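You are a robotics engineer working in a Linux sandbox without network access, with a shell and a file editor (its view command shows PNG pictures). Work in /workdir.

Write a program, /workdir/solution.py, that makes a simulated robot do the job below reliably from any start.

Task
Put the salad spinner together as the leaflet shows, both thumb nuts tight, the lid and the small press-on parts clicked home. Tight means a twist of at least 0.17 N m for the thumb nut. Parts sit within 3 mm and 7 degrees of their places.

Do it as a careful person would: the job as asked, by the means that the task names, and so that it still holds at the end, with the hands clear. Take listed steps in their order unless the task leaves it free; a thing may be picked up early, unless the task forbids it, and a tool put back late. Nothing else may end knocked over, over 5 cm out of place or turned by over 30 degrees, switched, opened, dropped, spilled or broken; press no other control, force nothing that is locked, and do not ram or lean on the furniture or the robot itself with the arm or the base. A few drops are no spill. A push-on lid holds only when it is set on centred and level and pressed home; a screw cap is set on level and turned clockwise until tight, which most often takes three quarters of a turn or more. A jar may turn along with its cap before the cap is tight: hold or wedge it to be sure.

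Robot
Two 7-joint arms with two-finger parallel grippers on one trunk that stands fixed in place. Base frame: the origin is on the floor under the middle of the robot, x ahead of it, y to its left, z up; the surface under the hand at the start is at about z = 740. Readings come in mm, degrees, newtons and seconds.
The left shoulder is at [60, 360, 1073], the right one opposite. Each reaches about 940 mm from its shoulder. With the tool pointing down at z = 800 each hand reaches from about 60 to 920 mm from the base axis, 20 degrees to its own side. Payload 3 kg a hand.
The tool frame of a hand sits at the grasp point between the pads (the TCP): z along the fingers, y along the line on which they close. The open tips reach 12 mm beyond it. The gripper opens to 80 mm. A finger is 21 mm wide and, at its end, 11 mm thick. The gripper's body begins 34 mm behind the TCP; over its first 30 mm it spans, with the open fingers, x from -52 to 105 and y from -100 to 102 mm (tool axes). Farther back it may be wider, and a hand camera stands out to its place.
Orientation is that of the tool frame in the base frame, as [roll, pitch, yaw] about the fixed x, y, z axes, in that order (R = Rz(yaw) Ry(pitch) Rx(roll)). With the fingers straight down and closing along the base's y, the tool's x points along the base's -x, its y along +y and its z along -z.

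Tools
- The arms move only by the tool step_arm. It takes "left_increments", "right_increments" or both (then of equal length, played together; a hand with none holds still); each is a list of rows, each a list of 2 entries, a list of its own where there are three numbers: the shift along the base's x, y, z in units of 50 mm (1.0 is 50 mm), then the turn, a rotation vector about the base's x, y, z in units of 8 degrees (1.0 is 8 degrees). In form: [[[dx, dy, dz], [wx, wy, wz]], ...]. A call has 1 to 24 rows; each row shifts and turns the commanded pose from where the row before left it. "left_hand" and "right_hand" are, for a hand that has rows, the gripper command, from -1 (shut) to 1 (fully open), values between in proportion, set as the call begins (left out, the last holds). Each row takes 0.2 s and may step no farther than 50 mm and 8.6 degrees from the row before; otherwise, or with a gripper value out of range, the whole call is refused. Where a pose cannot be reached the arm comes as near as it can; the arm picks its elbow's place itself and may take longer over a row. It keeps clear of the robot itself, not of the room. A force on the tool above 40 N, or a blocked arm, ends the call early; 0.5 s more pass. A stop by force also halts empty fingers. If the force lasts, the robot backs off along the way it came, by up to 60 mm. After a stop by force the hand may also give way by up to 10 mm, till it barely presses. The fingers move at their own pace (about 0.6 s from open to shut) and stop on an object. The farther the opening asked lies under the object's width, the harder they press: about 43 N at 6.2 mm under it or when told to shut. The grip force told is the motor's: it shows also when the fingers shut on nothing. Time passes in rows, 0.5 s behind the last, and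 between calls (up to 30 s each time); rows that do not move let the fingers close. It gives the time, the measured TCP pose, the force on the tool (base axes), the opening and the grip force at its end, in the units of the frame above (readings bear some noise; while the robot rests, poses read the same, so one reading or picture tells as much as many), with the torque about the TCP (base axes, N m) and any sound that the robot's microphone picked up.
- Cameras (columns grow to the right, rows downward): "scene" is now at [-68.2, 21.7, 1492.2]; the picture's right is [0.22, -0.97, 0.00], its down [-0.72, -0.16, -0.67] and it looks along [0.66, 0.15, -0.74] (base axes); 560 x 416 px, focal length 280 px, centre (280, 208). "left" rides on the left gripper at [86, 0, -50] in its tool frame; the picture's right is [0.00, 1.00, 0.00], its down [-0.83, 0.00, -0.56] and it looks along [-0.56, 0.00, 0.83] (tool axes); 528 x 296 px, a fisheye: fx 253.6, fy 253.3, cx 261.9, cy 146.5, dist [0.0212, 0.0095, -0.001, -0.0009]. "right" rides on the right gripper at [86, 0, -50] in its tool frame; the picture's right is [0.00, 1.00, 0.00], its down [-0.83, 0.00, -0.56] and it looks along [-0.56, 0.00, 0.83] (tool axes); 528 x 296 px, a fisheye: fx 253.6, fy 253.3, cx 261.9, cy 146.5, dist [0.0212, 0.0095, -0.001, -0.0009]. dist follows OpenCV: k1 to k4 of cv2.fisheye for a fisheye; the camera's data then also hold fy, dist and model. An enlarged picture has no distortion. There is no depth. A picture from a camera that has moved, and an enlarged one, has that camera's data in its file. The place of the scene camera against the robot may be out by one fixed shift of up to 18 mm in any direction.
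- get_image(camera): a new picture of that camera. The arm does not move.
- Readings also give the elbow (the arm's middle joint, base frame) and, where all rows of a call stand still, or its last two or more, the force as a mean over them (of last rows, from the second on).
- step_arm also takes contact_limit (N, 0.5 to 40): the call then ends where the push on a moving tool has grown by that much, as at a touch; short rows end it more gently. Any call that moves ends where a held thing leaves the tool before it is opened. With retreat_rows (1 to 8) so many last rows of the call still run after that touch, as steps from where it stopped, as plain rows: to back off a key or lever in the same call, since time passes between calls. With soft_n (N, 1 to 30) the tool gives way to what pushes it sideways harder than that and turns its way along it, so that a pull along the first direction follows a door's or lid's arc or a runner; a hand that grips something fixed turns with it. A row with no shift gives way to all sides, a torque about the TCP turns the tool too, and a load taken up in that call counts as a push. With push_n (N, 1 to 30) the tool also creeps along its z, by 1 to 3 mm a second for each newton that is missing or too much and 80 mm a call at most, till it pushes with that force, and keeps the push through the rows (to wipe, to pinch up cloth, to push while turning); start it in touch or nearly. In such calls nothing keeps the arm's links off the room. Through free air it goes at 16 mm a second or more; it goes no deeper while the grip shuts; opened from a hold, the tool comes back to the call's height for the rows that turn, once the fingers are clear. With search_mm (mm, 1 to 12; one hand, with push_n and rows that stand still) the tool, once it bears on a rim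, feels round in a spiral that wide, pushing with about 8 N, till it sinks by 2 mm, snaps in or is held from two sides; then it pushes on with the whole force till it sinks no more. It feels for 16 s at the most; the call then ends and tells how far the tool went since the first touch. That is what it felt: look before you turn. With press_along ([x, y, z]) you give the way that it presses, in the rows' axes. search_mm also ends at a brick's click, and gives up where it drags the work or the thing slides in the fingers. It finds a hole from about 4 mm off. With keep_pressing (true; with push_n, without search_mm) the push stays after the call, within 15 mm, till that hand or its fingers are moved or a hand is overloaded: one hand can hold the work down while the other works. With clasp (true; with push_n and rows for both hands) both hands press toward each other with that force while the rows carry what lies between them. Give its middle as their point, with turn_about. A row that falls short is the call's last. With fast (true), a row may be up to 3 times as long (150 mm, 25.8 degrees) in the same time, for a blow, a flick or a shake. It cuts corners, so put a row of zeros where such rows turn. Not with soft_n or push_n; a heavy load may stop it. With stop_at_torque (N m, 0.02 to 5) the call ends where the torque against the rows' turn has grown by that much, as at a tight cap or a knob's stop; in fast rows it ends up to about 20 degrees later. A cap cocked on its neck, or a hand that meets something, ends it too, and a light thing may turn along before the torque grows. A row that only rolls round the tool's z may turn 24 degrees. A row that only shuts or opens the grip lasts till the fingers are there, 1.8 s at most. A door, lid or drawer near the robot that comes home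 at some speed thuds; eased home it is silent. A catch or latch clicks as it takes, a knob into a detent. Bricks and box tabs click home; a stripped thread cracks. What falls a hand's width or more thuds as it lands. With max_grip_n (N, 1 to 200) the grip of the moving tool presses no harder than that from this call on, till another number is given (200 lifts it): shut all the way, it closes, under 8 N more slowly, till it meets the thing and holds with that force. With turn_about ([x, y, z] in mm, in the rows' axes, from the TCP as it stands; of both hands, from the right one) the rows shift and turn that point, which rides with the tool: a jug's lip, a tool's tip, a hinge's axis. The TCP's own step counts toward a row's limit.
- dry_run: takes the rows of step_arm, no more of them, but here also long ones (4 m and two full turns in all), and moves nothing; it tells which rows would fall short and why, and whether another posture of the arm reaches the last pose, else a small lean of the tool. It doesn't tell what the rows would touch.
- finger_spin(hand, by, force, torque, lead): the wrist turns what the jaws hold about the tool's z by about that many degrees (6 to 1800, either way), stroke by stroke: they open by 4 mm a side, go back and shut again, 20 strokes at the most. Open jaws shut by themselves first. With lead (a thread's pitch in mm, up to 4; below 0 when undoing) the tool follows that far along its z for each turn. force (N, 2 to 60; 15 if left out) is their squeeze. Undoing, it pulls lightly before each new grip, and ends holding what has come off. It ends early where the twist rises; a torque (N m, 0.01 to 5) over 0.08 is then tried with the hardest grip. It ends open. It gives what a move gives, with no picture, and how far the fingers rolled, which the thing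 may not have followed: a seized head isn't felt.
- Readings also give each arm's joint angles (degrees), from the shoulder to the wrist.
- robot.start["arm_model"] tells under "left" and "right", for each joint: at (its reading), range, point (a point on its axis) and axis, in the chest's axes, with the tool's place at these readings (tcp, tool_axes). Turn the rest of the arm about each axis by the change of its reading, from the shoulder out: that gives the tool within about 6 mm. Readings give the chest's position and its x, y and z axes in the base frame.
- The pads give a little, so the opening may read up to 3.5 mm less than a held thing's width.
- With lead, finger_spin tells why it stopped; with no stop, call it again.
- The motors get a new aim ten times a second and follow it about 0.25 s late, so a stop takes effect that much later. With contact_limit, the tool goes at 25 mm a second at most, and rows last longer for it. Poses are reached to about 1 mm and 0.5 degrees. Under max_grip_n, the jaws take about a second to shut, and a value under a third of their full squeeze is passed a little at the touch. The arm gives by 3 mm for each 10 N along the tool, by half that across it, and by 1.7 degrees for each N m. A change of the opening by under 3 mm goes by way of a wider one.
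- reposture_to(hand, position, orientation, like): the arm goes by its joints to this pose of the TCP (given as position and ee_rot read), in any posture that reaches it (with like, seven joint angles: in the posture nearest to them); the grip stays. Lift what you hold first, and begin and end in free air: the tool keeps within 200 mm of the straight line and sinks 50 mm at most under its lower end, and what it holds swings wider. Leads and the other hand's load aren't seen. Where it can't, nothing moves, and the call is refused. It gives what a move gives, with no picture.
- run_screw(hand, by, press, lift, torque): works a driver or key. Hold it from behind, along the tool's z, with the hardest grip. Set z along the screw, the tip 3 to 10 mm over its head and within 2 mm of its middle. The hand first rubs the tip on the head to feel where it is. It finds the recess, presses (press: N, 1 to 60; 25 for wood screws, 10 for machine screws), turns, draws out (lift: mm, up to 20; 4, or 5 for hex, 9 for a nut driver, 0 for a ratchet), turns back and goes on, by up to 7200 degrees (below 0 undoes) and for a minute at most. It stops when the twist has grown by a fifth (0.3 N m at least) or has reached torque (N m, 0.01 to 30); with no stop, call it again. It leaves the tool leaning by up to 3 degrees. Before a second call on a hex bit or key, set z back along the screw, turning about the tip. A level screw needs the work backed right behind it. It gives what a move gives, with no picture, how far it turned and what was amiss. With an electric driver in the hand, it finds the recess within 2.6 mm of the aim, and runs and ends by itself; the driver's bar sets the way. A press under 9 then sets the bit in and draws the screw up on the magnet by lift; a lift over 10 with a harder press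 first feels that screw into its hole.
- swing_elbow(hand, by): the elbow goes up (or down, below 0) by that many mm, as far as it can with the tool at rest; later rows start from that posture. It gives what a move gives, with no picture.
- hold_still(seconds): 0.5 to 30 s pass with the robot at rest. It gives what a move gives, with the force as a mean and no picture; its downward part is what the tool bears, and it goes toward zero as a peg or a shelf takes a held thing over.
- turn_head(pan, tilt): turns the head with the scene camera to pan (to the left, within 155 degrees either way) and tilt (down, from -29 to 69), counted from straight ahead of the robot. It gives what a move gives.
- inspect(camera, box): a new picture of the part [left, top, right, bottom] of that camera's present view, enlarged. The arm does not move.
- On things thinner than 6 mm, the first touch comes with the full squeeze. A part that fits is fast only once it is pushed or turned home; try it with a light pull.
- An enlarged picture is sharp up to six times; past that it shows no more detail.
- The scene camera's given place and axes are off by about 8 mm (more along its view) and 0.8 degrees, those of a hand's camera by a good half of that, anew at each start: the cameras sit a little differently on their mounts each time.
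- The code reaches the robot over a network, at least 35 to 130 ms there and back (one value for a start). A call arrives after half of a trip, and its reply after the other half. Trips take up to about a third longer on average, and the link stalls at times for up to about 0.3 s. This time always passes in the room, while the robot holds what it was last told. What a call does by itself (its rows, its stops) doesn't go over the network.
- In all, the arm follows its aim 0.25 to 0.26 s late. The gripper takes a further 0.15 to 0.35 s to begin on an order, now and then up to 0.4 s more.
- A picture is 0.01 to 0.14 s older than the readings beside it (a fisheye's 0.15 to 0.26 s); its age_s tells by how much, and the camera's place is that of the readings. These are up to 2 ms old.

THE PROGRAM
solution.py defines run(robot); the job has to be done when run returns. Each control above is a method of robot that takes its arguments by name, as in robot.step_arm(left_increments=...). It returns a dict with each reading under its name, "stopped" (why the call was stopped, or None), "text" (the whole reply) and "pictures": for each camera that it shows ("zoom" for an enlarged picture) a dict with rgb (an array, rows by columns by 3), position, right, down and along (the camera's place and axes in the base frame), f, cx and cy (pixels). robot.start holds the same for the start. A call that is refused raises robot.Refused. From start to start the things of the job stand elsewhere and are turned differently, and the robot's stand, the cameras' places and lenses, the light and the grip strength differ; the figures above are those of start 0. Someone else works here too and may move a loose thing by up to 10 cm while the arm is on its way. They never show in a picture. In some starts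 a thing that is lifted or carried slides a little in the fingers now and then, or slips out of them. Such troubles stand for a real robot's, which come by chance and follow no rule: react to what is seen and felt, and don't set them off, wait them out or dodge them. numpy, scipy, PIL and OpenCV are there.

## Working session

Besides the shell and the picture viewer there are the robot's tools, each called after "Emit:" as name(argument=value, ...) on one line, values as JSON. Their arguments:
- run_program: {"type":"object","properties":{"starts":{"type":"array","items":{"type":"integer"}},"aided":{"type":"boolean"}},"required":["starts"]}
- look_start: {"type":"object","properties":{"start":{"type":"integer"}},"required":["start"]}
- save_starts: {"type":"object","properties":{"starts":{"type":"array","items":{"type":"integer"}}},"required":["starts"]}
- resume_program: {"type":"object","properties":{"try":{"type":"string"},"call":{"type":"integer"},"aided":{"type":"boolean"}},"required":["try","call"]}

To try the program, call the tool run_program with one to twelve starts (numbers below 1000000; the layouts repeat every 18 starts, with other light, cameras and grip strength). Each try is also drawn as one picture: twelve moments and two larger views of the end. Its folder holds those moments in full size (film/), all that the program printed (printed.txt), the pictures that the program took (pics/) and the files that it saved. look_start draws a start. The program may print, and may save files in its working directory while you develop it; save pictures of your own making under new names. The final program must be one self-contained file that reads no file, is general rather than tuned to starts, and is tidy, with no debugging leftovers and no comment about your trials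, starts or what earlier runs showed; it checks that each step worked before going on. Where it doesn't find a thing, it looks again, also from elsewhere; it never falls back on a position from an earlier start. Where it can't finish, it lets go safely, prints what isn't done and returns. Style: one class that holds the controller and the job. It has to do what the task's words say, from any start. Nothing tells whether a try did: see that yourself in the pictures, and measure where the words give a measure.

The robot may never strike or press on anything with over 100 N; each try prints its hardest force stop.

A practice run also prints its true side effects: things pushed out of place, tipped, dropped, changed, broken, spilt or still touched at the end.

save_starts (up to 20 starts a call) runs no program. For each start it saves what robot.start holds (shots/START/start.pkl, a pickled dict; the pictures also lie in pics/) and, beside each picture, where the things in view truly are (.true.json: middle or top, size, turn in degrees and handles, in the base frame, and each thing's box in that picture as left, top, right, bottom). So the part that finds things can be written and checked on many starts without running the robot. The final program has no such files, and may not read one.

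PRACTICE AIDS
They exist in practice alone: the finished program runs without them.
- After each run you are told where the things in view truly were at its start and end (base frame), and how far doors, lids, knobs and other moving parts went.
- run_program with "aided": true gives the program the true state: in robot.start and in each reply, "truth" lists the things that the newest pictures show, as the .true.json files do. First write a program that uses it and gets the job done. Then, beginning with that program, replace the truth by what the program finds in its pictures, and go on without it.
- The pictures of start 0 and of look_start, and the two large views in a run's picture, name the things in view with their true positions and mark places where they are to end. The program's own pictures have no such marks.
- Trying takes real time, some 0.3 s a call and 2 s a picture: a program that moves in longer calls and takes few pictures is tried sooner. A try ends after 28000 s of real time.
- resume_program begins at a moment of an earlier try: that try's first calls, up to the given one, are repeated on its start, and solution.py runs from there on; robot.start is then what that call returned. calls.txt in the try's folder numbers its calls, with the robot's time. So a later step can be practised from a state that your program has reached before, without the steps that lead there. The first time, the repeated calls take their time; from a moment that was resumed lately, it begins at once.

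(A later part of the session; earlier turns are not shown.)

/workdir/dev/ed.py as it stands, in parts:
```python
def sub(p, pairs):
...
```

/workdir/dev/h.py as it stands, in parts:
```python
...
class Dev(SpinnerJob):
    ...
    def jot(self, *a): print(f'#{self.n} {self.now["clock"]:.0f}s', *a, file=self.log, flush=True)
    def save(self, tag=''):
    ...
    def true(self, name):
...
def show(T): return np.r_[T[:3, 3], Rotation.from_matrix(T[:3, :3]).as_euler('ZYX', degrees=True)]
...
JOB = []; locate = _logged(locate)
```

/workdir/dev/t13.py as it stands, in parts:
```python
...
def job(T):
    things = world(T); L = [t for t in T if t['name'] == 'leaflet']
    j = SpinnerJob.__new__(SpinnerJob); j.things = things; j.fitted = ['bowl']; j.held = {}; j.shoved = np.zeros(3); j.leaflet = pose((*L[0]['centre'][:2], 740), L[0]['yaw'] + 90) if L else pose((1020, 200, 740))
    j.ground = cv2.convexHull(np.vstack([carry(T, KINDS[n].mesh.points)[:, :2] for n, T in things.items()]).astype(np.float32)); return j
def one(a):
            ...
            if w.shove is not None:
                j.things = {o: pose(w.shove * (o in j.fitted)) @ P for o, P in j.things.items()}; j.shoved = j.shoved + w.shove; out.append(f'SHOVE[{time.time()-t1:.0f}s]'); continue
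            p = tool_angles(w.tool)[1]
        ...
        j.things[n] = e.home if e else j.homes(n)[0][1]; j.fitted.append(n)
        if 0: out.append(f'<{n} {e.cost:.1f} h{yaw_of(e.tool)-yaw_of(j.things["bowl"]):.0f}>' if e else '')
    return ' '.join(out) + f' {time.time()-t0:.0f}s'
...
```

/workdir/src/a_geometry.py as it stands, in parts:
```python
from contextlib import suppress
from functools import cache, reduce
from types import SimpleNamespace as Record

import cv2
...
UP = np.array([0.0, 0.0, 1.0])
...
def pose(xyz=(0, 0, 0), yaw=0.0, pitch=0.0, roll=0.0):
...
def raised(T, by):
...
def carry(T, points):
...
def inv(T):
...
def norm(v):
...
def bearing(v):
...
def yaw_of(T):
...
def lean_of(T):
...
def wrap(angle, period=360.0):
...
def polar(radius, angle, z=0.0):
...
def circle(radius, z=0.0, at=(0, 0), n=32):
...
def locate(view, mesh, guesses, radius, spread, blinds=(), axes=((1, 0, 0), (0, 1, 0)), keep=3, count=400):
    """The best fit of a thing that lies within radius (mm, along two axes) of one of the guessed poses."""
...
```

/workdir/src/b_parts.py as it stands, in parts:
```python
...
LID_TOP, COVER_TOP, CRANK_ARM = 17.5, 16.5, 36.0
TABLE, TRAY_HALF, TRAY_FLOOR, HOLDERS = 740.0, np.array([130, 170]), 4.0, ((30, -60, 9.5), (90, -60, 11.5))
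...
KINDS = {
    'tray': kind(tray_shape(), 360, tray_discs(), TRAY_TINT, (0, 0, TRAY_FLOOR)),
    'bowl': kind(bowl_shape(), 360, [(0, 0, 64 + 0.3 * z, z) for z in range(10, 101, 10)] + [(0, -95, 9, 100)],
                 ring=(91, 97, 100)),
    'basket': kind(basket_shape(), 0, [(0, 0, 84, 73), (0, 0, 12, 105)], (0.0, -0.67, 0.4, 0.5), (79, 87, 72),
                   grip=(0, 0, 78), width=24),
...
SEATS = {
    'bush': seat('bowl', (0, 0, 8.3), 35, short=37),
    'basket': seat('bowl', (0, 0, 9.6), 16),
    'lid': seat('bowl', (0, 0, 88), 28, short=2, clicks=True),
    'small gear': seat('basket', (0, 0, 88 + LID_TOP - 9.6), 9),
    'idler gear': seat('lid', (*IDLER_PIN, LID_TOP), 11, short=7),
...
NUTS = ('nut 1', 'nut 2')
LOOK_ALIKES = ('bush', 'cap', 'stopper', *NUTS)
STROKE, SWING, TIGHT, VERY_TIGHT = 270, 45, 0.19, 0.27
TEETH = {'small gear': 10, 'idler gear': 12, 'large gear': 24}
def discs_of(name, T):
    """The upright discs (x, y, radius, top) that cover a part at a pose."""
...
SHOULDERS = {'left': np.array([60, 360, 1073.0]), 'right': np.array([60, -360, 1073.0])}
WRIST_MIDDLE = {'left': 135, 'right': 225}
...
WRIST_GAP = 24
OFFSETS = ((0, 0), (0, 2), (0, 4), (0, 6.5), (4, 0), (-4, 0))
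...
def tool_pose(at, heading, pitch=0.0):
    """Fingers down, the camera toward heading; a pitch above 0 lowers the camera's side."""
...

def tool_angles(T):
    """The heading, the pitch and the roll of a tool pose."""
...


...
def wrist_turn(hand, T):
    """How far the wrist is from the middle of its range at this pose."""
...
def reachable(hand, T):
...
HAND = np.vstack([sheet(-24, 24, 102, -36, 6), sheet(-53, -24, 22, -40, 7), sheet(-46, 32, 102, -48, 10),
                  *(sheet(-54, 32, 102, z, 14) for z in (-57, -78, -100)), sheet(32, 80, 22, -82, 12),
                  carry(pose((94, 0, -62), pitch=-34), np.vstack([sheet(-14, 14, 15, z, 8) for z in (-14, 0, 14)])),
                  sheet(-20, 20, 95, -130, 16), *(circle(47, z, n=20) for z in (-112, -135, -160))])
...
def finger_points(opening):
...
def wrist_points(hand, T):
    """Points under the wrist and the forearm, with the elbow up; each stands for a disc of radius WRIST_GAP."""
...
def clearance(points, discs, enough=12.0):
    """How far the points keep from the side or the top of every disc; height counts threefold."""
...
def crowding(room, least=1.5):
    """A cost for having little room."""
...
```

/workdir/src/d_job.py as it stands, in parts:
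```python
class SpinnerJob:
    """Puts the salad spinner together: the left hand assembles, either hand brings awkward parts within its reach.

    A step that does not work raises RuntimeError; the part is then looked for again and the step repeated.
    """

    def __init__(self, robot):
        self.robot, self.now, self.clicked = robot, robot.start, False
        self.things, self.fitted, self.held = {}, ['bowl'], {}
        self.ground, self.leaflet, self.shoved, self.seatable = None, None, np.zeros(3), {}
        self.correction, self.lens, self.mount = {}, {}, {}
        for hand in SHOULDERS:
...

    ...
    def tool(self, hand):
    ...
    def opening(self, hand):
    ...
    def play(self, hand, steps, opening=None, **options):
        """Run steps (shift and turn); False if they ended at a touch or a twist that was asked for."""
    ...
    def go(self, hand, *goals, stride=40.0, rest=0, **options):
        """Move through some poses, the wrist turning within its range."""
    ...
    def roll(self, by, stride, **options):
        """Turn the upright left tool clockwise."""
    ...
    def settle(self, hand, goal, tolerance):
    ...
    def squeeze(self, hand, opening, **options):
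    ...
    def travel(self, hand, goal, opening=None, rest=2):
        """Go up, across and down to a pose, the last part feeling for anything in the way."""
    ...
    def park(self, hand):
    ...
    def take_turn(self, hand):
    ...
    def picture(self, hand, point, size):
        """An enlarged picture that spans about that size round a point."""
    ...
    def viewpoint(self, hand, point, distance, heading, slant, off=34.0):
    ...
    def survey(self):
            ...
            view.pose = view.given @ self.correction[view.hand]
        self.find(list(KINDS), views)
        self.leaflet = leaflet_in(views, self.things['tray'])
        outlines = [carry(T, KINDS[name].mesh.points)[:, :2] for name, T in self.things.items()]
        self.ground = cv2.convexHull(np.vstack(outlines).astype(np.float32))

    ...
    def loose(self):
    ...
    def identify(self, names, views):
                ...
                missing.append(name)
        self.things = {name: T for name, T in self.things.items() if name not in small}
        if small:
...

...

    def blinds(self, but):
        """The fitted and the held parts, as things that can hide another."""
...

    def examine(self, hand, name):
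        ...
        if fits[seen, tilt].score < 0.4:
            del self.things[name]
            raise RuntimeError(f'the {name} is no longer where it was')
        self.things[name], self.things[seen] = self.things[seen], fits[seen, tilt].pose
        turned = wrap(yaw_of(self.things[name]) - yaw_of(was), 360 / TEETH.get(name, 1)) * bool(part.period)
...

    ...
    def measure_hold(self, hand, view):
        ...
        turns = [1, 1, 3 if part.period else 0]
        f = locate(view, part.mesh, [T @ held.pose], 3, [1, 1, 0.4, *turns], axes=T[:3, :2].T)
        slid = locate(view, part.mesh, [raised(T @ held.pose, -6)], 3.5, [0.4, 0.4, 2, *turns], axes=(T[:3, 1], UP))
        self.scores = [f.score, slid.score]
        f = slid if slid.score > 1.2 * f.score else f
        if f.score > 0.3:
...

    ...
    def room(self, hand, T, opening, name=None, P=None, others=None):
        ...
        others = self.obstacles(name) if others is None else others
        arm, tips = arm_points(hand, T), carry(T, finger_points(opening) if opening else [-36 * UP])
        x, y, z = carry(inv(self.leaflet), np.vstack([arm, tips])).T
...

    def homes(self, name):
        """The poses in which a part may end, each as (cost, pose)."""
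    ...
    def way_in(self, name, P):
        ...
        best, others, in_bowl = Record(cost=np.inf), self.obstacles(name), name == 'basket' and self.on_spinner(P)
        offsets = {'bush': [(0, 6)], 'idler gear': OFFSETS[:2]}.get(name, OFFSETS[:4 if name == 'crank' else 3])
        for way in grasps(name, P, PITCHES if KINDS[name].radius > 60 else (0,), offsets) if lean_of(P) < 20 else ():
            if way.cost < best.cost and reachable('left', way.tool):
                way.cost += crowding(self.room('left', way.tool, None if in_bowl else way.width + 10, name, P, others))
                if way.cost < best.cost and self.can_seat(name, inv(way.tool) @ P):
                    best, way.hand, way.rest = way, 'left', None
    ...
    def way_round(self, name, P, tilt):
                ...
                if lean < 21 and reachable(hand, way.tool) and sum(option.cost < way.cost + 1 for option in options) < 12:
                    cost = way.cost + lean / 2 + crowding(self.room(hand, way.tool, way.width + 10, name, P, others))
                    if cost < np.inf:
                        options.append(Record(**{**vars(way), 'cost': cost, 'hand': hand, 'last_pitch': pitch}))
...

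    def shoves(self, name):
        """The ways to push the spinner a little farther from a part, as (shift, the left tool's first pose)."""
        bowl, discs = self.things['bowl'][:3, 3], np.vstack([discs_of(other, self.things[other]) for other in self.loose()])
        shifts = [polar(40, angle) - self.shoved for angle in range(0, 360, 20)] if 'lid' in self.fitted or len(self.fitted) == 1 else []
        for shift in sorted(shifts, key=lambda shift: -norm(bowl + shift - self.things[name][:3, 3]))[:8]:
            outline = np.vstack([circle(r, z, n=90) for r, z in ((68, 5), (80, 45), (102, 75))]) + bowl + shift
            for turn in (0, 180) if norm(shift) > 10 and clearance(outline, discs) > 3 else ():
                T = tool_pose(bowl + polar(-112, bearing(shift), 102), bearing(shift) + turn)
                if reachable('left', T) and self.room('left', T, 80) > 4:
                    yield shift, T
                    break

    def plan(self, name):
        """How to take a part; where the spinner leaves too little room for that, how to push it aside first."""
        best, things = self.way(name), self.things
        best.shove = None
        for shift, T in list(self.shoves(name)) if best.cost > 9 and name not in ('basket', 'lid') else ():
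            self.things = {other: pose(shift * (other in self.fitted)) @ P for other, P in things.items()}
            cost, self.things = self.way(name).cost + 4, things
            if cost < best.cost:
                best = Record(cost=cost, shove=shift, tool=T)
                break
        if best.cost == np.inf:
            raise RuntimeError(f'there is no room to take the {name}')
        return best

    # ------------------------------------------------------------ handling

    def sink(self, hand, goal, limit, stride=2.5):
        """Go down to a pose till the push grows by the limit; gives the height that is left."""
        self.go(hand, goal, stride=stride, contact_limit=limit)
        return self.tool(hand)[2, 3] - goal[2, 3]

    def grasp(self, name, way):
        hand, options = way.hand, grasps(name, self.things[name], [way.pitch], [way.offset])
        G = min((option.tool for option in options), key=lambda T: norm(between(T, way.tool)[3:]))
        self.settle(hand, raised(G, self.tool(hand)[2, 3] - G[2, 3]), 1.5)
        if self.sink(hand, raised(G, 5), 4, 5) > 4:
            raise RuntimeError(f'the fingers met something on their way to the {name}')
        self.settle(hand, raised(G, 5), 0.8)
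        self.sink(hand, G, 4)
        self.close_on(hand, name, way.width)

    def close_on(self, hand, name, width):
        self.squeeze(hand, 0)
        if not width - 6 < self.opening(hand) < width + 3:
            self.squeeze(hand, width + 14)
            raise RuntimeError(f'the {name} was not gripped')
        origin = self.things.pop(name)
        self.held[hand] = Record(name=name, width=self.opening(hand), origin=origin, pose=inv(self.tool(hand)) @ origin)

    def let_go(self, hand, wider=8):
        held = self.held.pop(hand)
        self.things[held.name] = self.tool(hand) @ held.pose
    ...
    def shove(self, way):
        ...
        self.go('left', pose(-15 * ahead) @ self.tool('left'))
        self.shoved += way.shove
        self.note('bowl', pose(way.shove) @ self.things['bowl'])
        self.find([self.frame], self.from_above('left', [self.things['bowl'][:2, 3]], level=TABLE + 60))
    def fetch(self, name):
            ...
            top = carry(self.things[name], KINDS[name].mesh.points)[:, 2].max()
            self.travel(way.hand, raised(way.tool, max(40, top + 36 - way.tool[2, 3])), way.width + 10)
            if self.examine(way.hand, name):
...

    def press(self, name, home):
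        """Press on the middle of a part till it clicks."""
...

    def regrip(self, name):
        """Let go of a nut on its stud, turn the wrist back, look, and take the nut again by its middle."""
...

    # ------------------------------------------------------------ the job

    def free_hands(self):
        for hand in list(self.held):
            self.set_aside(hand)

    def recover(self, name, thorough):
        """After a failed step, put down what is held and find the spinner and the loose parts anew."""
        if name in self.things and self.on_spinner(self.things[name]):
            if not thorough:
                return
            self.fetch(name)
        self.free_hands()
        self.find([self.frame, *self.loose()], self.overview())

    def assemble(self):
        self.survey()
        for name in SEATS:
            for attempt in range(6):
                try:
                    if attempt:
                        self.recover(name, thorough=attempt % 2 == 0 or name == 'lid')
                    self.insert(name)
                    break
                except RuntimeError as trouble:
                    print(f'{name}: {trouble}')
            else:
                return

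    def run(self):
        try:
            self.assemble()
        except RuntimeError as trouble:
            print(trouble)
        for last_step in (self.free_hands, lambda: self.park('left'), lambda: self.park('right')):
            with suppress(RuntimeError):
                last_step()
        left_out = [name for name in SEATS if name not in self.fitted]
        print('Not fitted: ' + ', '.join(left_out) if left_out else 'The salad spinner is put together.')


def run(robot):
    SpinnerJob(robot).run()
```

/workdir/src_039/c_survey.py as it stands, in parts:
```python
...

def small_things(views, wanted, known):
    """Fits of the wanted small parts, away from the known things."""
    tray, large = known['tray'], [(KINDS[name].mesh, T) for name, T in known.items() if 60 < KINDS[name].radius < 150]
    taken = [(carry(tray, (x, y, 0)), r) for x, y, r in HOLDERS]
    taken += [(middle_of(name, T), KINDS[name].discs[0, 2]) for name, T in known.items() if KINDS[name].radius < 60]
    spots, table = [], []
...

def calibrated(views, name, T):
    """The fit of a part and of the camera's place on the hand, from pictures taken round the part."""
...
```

```bash
cd /workdir/dev; python - <<'E'
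from ed import sub
sub('c_survey.py', [
("def small_things(views, wanted, known):\n    \"\"\"Fits of the wanted small parts, away from the known things.\"\"\"",
 "def small_things(views, wanted, known, empty):\n    \"\"\"Fits of the wanted small parts, away from the known things and from the places known to be empty.\"\"\""),
("    taken = [(carry(tray, (x, y, 0)), r) for x, y, r in HOLDERS]\n", "    taken = [(carry(tray, (x, y, 0)), r) for x, y, r in HOLDERS] + [(at, 6) for at in empty]\n"),
("def calibrated(", '''def on_top(view, name, lid, covered, taken):
    """The best fit of a small part that rests on the lid or on its cover, away from the taken places."""
    part, cover, best = KINDS[name], discs_of('cover', lid), Record(worth=0.0)

    def level(at):
        return lid[2, 3] + LID_TOP + COVER_TOP * (covered and clearance(at[None] * [1, 1, 0], cover) < 0)

    for spot in carry(lid, [at for at in level_grid((0, 0), 80, 40, 0).reshape(-1, 3) if norm(at) < 100]):
        for z in {level(at) for at in circle(25, n=8) + spot}:
            for f in (refit(view, name, np.r_[spot[:2], z], 28, tilt, 160) for tilt in (0, *part.rests)):
                at = middle_of(name, f.pose)
                colour = likeness(view, rings_round(at, np.linspace(0.3, 0.8, 4) * part.discs[0, 2]), part.tint).mean()
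                f.worth = f.score * min(1.0, 0.5 + 2 * colour) * min(1.0, f.seen / 80)
                if level(at) == z and norm((at - lid[:3, 3])[:2]) < 100 and all(norm((at - other)[:2]) > 14 for other in taken):
                    best = max(best, f, key=lambda f: f.worth)
    return best


def calibrated('''),
])
sub('d_job.py', [
("""        self.things, self.fitted, self.held = {}, ['bowl'], {}
        self.ground, self.leaflet, self.shoved, self.seatable = None, None, np.zeros(3), {}
""", """        self.things, self.fitted, self.held, self.to_do = {}, ['bowl'], {}, list(SEATS)
        self.ground = self.leaflet = self.station = None
        self.seatable, self.missed, self.empty = {}, [], []
"""),
("""    \"\"\"Puts the salad spinner together: the left hand assembles, either hand brings awkward parts within its reach.

""", """    \"\"\"Puts the salad spinner together.

    The left hand assembles; the right one brings far parts within its reach and holds the spinner for the nuts.
"""),
("""        self.find(list(KINDS), views)
        self.leaflet = leaflet_in(views, self.things['tray'])
""", """        self.find(list(KINDS), views)
        self.leaflet, self.station = leaflet_in(views, self.things['tray']), self.things['bowl'][:3, 3]
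"""),
(("        self.things = {name: T for name, T in self.things.items() if name not in small}", "    def blinds("), '''        known = {name: T for name, T in self.things.items() if name not in small}
        found = {f.name: f.pose for f in small_things(views, small, known, self.empty)} if small else {}
        self.things.update(found)
        return missing + [name for name in small if name not in found]

    def look_on_top(self, name):
        """Look for a small part on the spinner; False if it is not there."""
        point = carry(self.things['lid'], LID_TOP * UP)
        self.take_turn('left')
        self.travel('left', self.viewpoint('left', point, 240, bearing(point - SHOULDERS['left']) + 10, 10), 80)
        view = self.picture('left', point, 230)
        self.follow(view)
        view.blinds += self.blinds(name)
        taken = [self.things[other][:3, 3] for other in self.fitted[3:] if other in LOOK_ALIKES]
        f = on_top(view, name, self.things['lid'], 'cover' in self.fitted, taken + self.empty)
        if f.worth > 0.45:
            self.things[name] = f.pose
            if name in NUTS and norm((f.pose - self.homes(name)[0][1])[:2, 3]) < 5:
                self.fitted.append(name)
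        return f.worth > 0.45

    def find(self, names, views, others=()):
        """Find things in the pictures, or else on the spinner or from other sides; the others are noted if they show."""
        missing = [name for name in self.identify([*names, *others], views) if name in names]
        if self.frame == 'lid' and 'lid' not in missing:
            missing = [name for name in missing if KINDS[name].radius > 60 or not self.look_on_top(name)]
        for turn, shift in ((25, 0), (50, -70), (90, 70)):
            if missing:
                missing = self.identify(missing, self.overview(turn, shift))
        if missing:
            raise RuntimeError('not found: ' + ', '.join(missing))

'''),
("""            del self.things[name]
            raise RuntimeError(f'the {name} is no longer where it was')
""", """            self.empty.append(middle_of(name, self.things.pop(name)))
            raise RuntimeError(f'the {name} is no longer where it was')
"""),
("""        f = locate(view, part.mesh, [T @ held.pose], 3, [1, 1, 0.4, *turns], axes=T[:3, :2].T)
        slid = locate(view, part.mesh, [raised(T @ held.pose, -6)], 3.5, [0.4, 0.4, 2, *turns], axes=(T[:3, 1], UP))
        self.scores = [f.score, slid.score]
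""", """        f = locate(view, part.mesh, [T @ held.taken], 3, [1, 1, 0.4, *turns], axes=T[:3, :2].T)
        slid = locate(view, part.mesh, [raised(T @ held.taken, -6)], 3.5, [0.4, 0.4, 2, *turns], axes=(T[:3, 1], UP))
"""),
(("        arm, tips = arm_points(hand, T)", "    def homes("), '''        body, wrist = carry(T, HAND), wrist_points(hand, T)
        tips, own = carry(T, finger_points(opening) if opening else [-36 * UP]), discs_of(name, P) if name else others[:0]
        x, y, z = carry(inv(self.leaflet), np.vstack([wrist, body, tips])).T
        off_leaflet = np.max([np.abs(x) - 96.5 * (1 - z / 265), np.abs(y) - 210, z - 265], 0) - 4
        off_leaflet[:len(wrist)] -= WRIST_GAP
        every, ungripped = np.vstack([others, own]), own[norm(own[:, :2] - T[:2, 3]) > own[:, 2] + 7]
        return min(off_leaflet.min(), 3 * (min(body[:, 2].min(), wrist[:, 2].min()) - TABLE - 2), clearance(body, every),
                   clearance(wrist, every + [0, 0, WRIST_GAP, 0]), clearance(tips, np.vstack([others, ungripped])))

    def doubt(self, T):
        """A cost for a grasp that is like one that has failed."""
        return 10 * sum(norm((T - failed)[:3, 3]) < 25 and np.sum(T[:3, :3] * failed[:3, :3]) > 2.6 for failed in self.missed)

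'''),
("'idler gear': OFFSETS[:2]}", "'idler gear': [(0, 1.5), (0, 3.5)]}"),
("""                way.cost += crowding(self.room('left', way.tool, None if in_bowl else way.width + 10, name, P, others))
""", """                room = self.room('left', way.tool, None if in_bowl else way.width + 10, name, P, others)
                way.cost += crowding(room) + self.doubt(way.tool)
"""),
("""                    cost = way.cost + lean / 2 + crowding(self.room(hand, way.tool, way.width + 10, name, P, others))
""", """                    room = self.room(hand, way.tool, way.width + 10, name, P, others)
                    cost = way.cost + lean / 2 + crowding(room) + self.doubt(way.tool)
"""),
(("    def shoves(", "    # ------------------------------------------------------------ handling"), '''    def shoves(self, name):
        """The most promising ways to push the spinner away from a part."""
        bowl, part, options = self.things['bowl'][:3, 3], self.things[name][:3, 3], []
        discs = np.vstack([discs_of(*thing) for thing in self.things.items() if thing[0] not in self.fitted])
        outline = np.vstack([circle(r, z, n=90) for r, z in ((68, 5), (80, 45), (102, 75))]) + bowl
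        for far, angle in product((25, 40, 65, 95), range(0, 360, 20)):
            shift = polar(far, angle)
            gain, reach = norm(bowl + shift - part) - norm(bowl - part), norm((bowl + shift - SHOULDERS['left'])[:2])
            if all(clearance(outline + share * shift, discs) > 3 for share in (0.5, 1)) and 420 < reach < 720:
                cost = 3 + far / 30 + max(0, norm(bowl + shift - self.station) - 44) / 4
                starts = (tool_pose(bowl + polar(-112, angle, 102), angle + turn) for turn in (0, 180))
                options += [Record(cost=cost, promise=gain / 10 - cost, shove=shift, tool=T) for T in starts
                            if reachable('left', T) and self.room('left', T, 80) > 4][:1]
        return sorted(options, key=lambda option: -option.promise)[:12]

    def plan(self, name):
        """How to take a part; where the spinner leaves too little room for that, how to push it aside first."""
        best, things = self.way(name), self.things
        best.shove = None
        for way in self.shoves(name) if best.cost > 9 and not self.on_spinner(things[name]) else ():
            self.things = {other: pose(way.shove * (other in self.fitted)) @ P for other, P in things.items()}
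            way.cost, self.things = way.cost + self.way(name).cost, things
            if way.cost < best.cost:
                return way
        if best.cost == np.inf:
            raise RuntimeError(f'there is no room to take the {name}')
        return best

    def bracing(self, name):
        """Where the right hand presses on the lid, and from which turn of its wrist the left one twists a nut."""
        at, (first, last) = carry(self.homes(name)[0][1], KINDS[name].grip), self.stroke(name)
        middle, best = bearing(at - SHOULDERS['left']) + WRIST_MIDDLE['left'], Record(apart=0.0)
        for spot in carry(self.things['lid'], circle(80, LID_TOP, n=24)):
            turn = np.clip(wrap(bearing(at - spot) - middle) + SWING / 2, last + SWING, first)
            lefts = [tool_pose(at, middle + turn - swung) for swung in (0, SWING / 2, SWING)]
            swept = np.vstack([carry(T, HAND[::4]) for T in lefts])
            for aside, pitch in product((0, -25, 25), (50, 60)):
                T = tool_pose((0, 0, 0), bearing(SHOULDERS['right'] - spot) + aside, pitch)
                T = pose(spot - carry(T, (11, 0, 12.3))) @ T
                apart = min(cdist(swept, carry(T, HAND[::4])).min() - 0.2 * abs(aside),
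                            cdist(wrist_points('left', lefts[0])[:, :2], wrist_points('right', T)[:, :2]).min() - WRIST_GAP)
                if apart > best.apart and reachable('right', T) \\
                        and all(self.room('right', drawn_back(T, by, 4), 1) > 8 for by in (0, 30, 60, 120)):
                    best = Record(apart=apart, tool=T, turn=turn)
        if best.apart < 20:
            raise RuntimeError(f'there is no room to hold the spinner for the {name}')
        return best

'''),
(("        self.close_on(hand, name, way.width)\n", "    def let_go("), '''        self.close_on(hand, name, way.width)
        origin = self.things.pop(name)
        taken = inv(self.tool(hand)) @ origin
        self.held[hand] = Record(name=name, width=self.opening(hand), origin=origin, taken=taken, pose=taken)

    def close_on(self, hand, name, width):
        self.squeeze(hand, 0)
        if not width - 6 < self.opening(hand) < width + 3:
            self.squeeze(hand, width + 14)
            raise RuntimeError(f'the {name} was not gripped')

'''),
("        self.shoved += way.shove\n", ""),
(("            self.travel(way.hand, raised(way.tool, max(40", "    def press("), '''            self.missed.append(way.tool)
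            self.travel(way.hand, raised(way.tool, max(40, top + 36 - way.tool[2, 3])), way.width + 10)
            if self.examine(way.hand, name):
                self.grasp(name, way)
            self.missed.pop()
            if way.hand in self.held:
                self.empty.clear()
                if way.rest is None:
                    return
                self.put_down(way.hand, way.release, way.rest)
        raise RuntimeError(f'the {name} could not be brought within reach')

    def aim(self, name):
        """Hold a part just over its home, look at both and line them up; gives the way to put it home."""
        seat, held = SEATS[name], self.held['left']
        way = self.seating(name, held.pose)
        if way.cost == np.inf:
            raise RuntimeError(f'there is no room to fit the {name}')
        self.travel('left', raised(way.tool, {'basket': 110, 'small gear': 36, 'crank': 54}.get(name, seat.entry + 12)))
        view = self.picture('left', middle_of(name, self.tool('left') @ held.pose), 400)
        self.measure_hold('left', view)
        if name not in ('basket', 'lid'):
            self.follow(view)
        if seat.host not in ('bowl', 'lid', 'cover'):
            self.measure_seat(view, seat.host)
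        way = self.seating(name, held.pose, way.tool)
        if self.sink('left', raised(way.tool, seat.entry + 3), 4, 5) > 6:
            raise RuntimeError(f'the {name} met something on its way')
        self.settle('left', raised(way.tool, seat.entry + 2), 0.35 if name == 'bush' else 0.6)
        return way

    def work_in(self, name, T):
        """Lower the held part till the tool has pose T, lifting or rocking it where it catches; False if it stays caught."""
        seat = SEATS[name]
        for attempt, limit in enumerate((5, 10, 10, 10)):
            left = self.sink('left', raised(T, -3), limit, 4) - 3
            if self.clicked or left < 3:
                return True
            if attempt == 1 and name in (*TEETH, 'crank') and left < seat.entry - seat.short - 2:
                rocking = np.outer([2] * 4 + [-2] * 8 + [2] * 4, np.r_[0, 0, 0, UP])
                self.play('left', rocking, push_n=5, press_along=[0, 0, -1])
            elif attempt < 3:
                self.go('left', raised(T, left + 3))
                self.settle('left', raised(T, left + 2), 0.5)
        return left < min(9, seat.entry - seat.short - 3)

    def put_in(self, name):
        """Take a part and lower it onto its seat; gives its place on its host."""
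        seat = SEATS[name]
        if name == 'lid':
            self.sight_key()
        self.fetch(name)
        for _ in range(3):
            way, self.clicked = self.aim(name), False
            if seat.short > seat.entry or self.work_in(name, raised(way.tool, seat.short)):
                return inv(self.things[seat.host]) @ way.home
        raise RuntimeError(f'the {name} does not go home')

    def check(self, name, place):
        """Rise, look at a part that was let go, and note it as fitted if it sits at that place on its host."""
        part, here, host = KINDS[name], self.tool('left'), SEATS[name].host
        home = self.things[host] @ place
        self.go('left', raised(here, 25), raised(here, max(45, home[2, 3] + part.height + 30 - here[2, 3])), stride=15, rest=2)
        view = self.picture('left', middle_of(name, home), 400)
        if self.frame == 'lid':
            with suppress(RuntimeError):
                self.follow(view)
            home = self.things[host] @ place
        guesses = [home @ pose(yaw=turn) for turn in ((-8, -4, 0, 4, 8) if part.period else (0,))]
        f = locate(view, part.mesh, guesses, 12, [1, 1, 4, 3, 3, 4], self.blinds(name), (UP, here[:3, 1]))
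        if f.score > 0.3 and norm((f.pose - home)[:3, 3]) < 4.5 and lean_of(f.pose) < 6 and (self.clicked or name != 'lid'):
            self.things[name] = pose(home[:3, 3], yaw_of(f.pose)) if self.frame == 'lid' \\
                else pose((*f.pose[:2, 3], home[2, 3]), yaw_of(f.pose))
        elif self.clicked:
            self.things[name] = home
        else:
            self.things[name] = f.pose if f.score > 0.3 else self.things[name]
            raise RuntimeError(f'the {name} does not sit at home')
        self.fitted.append(name)

'''),
(("    def regrip(", "    # ------------------------------------------------------------ the job"), '''    def hover(self, name, turn):
        """Hold the open left fingers over a nut on its stud, with the wrist at that turn."""
        at = carry(self.homes(name)[0][1], 37 * UP)
        self.squeeze('left', KINDS[name].width + 11)
        if norm(self.tool('left')[:3, 3] - at) > 40:
            self.take_turn('left')
            self.travel('left', tool_pose(at, bearing(at - SHOULDERS['left']) + WRIST_MIDDLE['left'] + turn), rest=0)
        self.go('left', raised(self.tool('left'), at[2] - self.tool('left')[2, 3]))
        self.roll(wrist_turn('left', self.tool('left')) - turn, 22)

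    def regrip(self, name):
        """Look at a nut on its stud and take it by its middle; gives its height over its seat."""
        part = KINDS[name]
        self.play('left', np.zeros((2, 6)))
        view = self.picture('left', self.things[name][:3, 3], 400)
        self.follow(view)
        seat = self.homes(name)[0][1]
        f = locate(view, part.mesh, [raised(seat, by) for by in (0, 2, 4, 6)], 1.5, [0.7, 0.7, 2, 0, 0, 0])
        if f.score < 0.3:
            self.fitted.remove(name)
            del self.things[name]
            raise RuntimeError(f'the {name} is not on its stud')
        self.things[name] = f.pose
        G = tool_pose(carry(f.pose, part.grip + UP), yaw_of(self.tool('left')))
        self.go('left', raised(G, 14), G, stride=8)
        self.settle('left', G, 0.8)
        self.close_on('left', name, part.width)
        return f.pose[2, 3] - seat[2, 3]

    def twist(self):
        """Turn the left tool in small steps till the nut resists well; gives the greatest twist that it bore."""
        twists = [0.0]
        while len(twists) <= SWING / 3 and np.mean(twists[-2:]) < VERY_TIGHT:
            self.play('left', np.outer([1, 0, 0, 0], np.r_[0, 0, 0, -3 * UP]))
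            twists.append(self.now['left_moment'][2])
        return np.convolve(twists, [0.5, 0.5]).max()

    def tighten(self, name):
        """Twist a snug nut while the right hand holds the spinner down; gives the greatest twist."""
        way, most = self.bracing(name), 0.0
        self.hover(name, way.turn)
        self.travel('right', drawn_back(way.tool, 120, 15), 0)
        try:
            if not self.go('right', raised(way.tool, 15), stride=10, contact_limit=4) \\
                    or not 1 < self.sink('right', raised(way.tool, -8), 3) < 15:
                raise RuntimeError('the right hand did not find the lid')
            self.play('right', np.zeros((3, 6)), push_n=6, press_along=[0, 0, -1], keep_pressing=True)
            for _ in range(3):
                self.regrip(name)
                most = max(most, self.twist())
                self.hover(name, way.turn)
                if not 0.08 < most < TIGHT + 0.02:
                    break
        finally:
            self.go('right', raised(self.tool('right'), 15), drawn_back(self.tool('right'), 120, 15), stride=15)
            self.park('right')
        return most

    def screw_on(self, name):
        """Start a nut on its stud, run it down stroke by stroke, and tighten it."""
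        if name not in self.fitted:
            self.put_in(name)
            self.things[name] = self.tool('left') @ self.held.pop('left').pose
            self.fitted.append(name)
            self.roll(wrist_turn('left', self.tool('left')) - self.stroke(name)[1], 11.7, push_n=4, stop_at_torque=0.1)
        for _ in range(25):
            first, last = self.stroke(name)
            self.hover(name, first)
            height = self.regrip(name)
            if not self.roll(first - last, 11.7, push_n=4, stop_at_torque=0.1) and height < 2.5 and self.tighten(name) > TIGHT:
                return
        raise RuntimeError(f'the {name} does not get tight')

    def insert(self, name):
        """Put a part on its seat and, if it is one that clicks, press it home."""
        place = self.put_in(name)
        self.let_go('left')
        if SEATS[name].clicks and not self.clicked:
            self.press(name, self.things[SEATS[name].host] @ place)
        self.check(name, place)

'''),
(("    def free_hands(", "def run(robot)"), '''    def free_hands(self):
        for hand in SHOULDERS:
            if hand in self.held:
                self.set_aside(hand)
            elif self.opening(hand) < 30:
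                self.squeeze(hand, self.opening(hand) + 10)

    def recover(self, name, thorough):
        """After a failed step, put down what is held and find the spinner and the loose parts anew."""
        if name in self.loose() and name in self.things and self.on_spinner(self.things[name]):
            if not thorough:
                return
            self.fetch(name)
        self.free_hands()
        needed = [self.frame] + [name] * (name not in self.fitted)
        self.find(needed, self.overview(), [other for other in self.loose() if other != name])

    def assemble(self):
        self.survey()
        for name in list(self.to_do):
            for attempt in range(7):
                try:
                    if attempt:
                        self.recover(name, thorough=attempt % 2 == 0 or name == 'lid')
                    (self.screw_on if name in NUTS else self.insert)(name)
                    self.to_do.remove(name)
                    break
                except RuntimeError as trouble:
                    print(f'{name}: {trouble}')
            else:
                return

    def run(self):
        try:
            self.assemble()
        except RuntimeError as trouble:
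            print(trouble)
        for last_step in (self.free_hands, lambda: self.park('left'), lambda: self.park('right')):
            with suppress(RuntimeError):
                last_step()
        print('Not done: ' + ', '.join(self.to_do) if self.to_do else 'The salad spinner is put together.')


'''),
])
sub('a_geometry.py', [("from functools import cache, reduce\n", "from functools import cache, reduce\nfrom itertools import product\n")])
sub('b_parts.py', [("def tool_angles(", '''def drawn_back(T, by, up):
    """A tool pose shifted toward its heading and up."""
    return pose(polar(by, yaw_of(T), up)) @ T


def tool_angles(''')])
E
sed -i "s/KEEP = (.*/KEEP = ('things', 'fitted', 'held', 'ground', 'leaflet', 'station', 'to_do', 'missed', 'empty', 'correction', 'n', 'mount')/" h.py
cat > e10.py <<'E'
import warnings; warnings.simplefilter('ignore')
class Whole(Dev):
    fails = 0; limit = 6
    def survey(self):
        if self.things:
            if self.station is None: self.station = self.things['bowl'][:3, 3]; self.to_do = [n for n in SEATS if n not in self.fitted]
            return
        super().survey(); self.save('survey')
        for n, T in self.things.items(): self.jot('   found', n, show(T))
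    def plan(self, name):
        w = super().plan(name)
        self.jot('PLAN', name, show(self.things[name]), 'cost %.1f' % w.cost, ('shove', w.shove) if w.shove is not None else (w.hand, show(w.tool), w.offset, None if w.rest is None else show(w.rest)))
        return w
    def bracing(self, name):
        w = super().bracing(name); self.jot('BRACE', name, w.apart, show(w.tool), w.turn); return w
    def twist(self):
        t = super().twist(); self.jot('TWIST %.2f' % t, self.now['left_finger_force']); print('T%.2f' % t, end=' '); return t
    def recover(self, name, thorough):
        try: super().recover(name, thorough)
        except RuntimeError as e: self.failed(name, e); raise
    def failed(self, name, e):
        self.jot('FAILED', name, e, self.true(name)); print(f'#{self.n}', end=' '); self.fails += 1; self.save('fail')
        if self.fails >= self.limit: print(name, e); raise KeyboardInterrupt
    def step(self, fn, name):
        self.jot('INSERT', name)
        try: fn(name)
        except RuntimeError as e: self.failed(name, e); raise
        self.jot('FITTED', name, 'clicked', self.clicked, show(self.things[name]), self.true(name))
        self.to_do.remove(name); self.save(name); self.to_do.append(name)
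        if SEATS[name].clicks and not self.clicked: print('NO CLICK', name)
    def insert(self, name): self.step(super().insert, name)
    def screw_on(self, name): self.step(super().screw_on, name)
def run(robot):
    j = Whole(robot); JOB.append(j); t = time.process_time()
    try: j.run()
    except KeyboardInterrupt: pass
    except Exception: print(traceback.format_exc()[-900:])
    j.jot('cpu', time.process_time() - t)
E
python build.py h.py e10.py
python - <<'E'
import re
s=open('t13.py').read()
s=s.replace("j.shoved = np.zeros(3);","j.missed = []; j.station = things['bowl'][:3, 3];").replace(" j.shoved = j.shoved + w.shove; out.append(f'SHOVE[{time.time()-t1:.0f}s]')"," out.append(f'SHOVE{norm(w.shove):.0f}/{norm(j.things[\"bowl\"][:3,3]-j.station):.0f}[{time.time()-t1:.0f}s]')")
s=s.replace("        if 0: out.append","        if n in NUTS:\n            try: b = j.bracing(n); out.append(f'B{b.apart:.0f}')\n            except RuntimeError: out.append('NOBRACE')\n        if 0: out.append")
open('t13.py','w').write(s)
E
export OMP_NUM_THREADS=1 OPENBLAS_NUM_THREADS=1; timeout 560 python t13.py 0
```

```text
0 small gear:r0 idler gear:r0 cover=>16(1) NOBRACE B23 button:r-8 grip:l-40L grip:r30L(11) 6s
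1 bush=>0(7) basket=>-24(2) idler gear:r24 large gear:r0 cover=>24(2) nut 1:r-32 B41 B21 button:r0 FAIL crank [863. 118. 740. -13.   0.   0.] 9s cap:l-32 grip:r0 18s
2 basket=>-8(1) small gear:r0 idler gear:l-8(9) cover:r16 cover=>-24(3) NOBRACE nut 2:r0 NOBRACE stopper:r0 crank:r0 cap=>0(6) 4s
3 basket=>-8(1) small gear:r0 idler gear:l-16 large gear:r0 cover:r0 cover=>-32(6) nut 1:r0 NOBRACE NOBRACE button:r0 stopper:r0 cap:r0 grip:r0 6s
4 basket=>-8(1) idler gear:r0 cover=>-16(1) nut 1:l-32 B23 B36 stopper:r0 5s
5 bush:l16 basket=>-8(1) FAIL idler gear [ 499. -106.  744.  119.    0.    0.] 13s nut 1:r0 NOBRACE nut 2:l24 NOBRACE stopper:r0 crank=>0(7) 22s
6 basket=>-8(1) lid=>30(6) small gear:l24 large gear:r0 cover=>8(1) nut 1:r-24 NOBRACE SHOVE40/40[6s] nut 2:r0 NOBRACE crank:l-40 12s
7 bush:l16 basket=>-24(2) small gear:r24 idler gear:l-24 cover=>-24(3) nut 1:r0 NOBRACE nut 2:r0 NOBRACE SHOVE40/40[3s] crank:l-24 cap:r16 grip:r0 13s
8 bush:l30 basket=>-8(1) small gear:r0 idler gear:r0 cover=>30(4) NOBRACE nut 2:r0 NOBRACE stopper:r0L stopper:r16L crank:l-16 cap:r0 grip:r16 10s
9 bush:r8 basket=>-16(1) small gear:r0 cover=>8(1) nut 1:l24 NOBRACE NOBRACE stopper:r16 grip:l-40 8s
10 bush:l16 idler gear:l-24 cover=>-16(1) B29 nut 2:l24 B38 stopper:r0 crank:r-32 cap:r0 grip:r0 11s
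11 large gear:r-16 cover=>8(1) NOBRACE NOBRACE button:r0 stopper:r0 grip:r0 4s
12 bush:r0 basket=>-8(1) idler gear:l-8 large gear:r0 cover=>16(2) NOBRACE nut 2:l-24 NOBRACE button:r0 crank:l-16 grip:r0 7s
13 bush=>0(6) nut 1:l16 NOBRACE nut 2:r8 NOBRACE stopper:r16 8s
14 SHOVE40/40[4s] bush:l-16 basket=>-8(1) small gear:l16 idler gear:r8 cover=>30(4) nut 1:r0 B20 B45 button=>0(5) crank:r0 cap:r-32 grip:r-32 13s
15 basket=>30(3) small gear:l30(11)[8s] cover=>24(2) nut 1:r0 NOBRACE NOBRACE stopper:l-48 SHOVE40/40[2s] crank:l-16 grip:l-32 17s
16 bush:l-24 small gear:l-8 idler gear:r0 cover=>8(1) nut 1:l16 NOBRACE nut 2:r-16 NOBRACE cap:r0 grip:r0 9s
17 basket=>-24(2) NOBRACE NOBRACE grip:r0 3s
```

```bash
cd /workdir; ls; wc -l src/*.py
```

```text
dev
pics
runs
shots
solution.py
src
src_039
start0
v
  324 src/a_geometry.py
  311 src/b_parts.py
  221 src/c_survey.py
  792 src/d_job.py
 1648 total
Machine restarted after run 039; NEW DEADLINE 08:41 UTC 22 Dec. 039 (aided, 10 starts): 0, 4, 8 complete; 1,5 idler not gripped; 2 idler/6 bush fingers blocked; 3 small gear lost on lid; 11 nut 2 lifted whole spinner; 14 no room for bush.
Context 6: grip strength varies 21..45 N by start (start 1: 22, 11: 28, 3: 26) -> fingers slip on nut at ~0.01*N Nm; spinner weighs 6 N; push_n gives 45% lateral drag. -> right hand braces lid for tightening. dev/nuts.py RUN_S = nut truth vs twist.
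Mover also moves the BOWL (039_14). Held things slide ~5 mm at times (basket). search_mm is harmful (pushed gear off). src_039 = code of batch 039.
```

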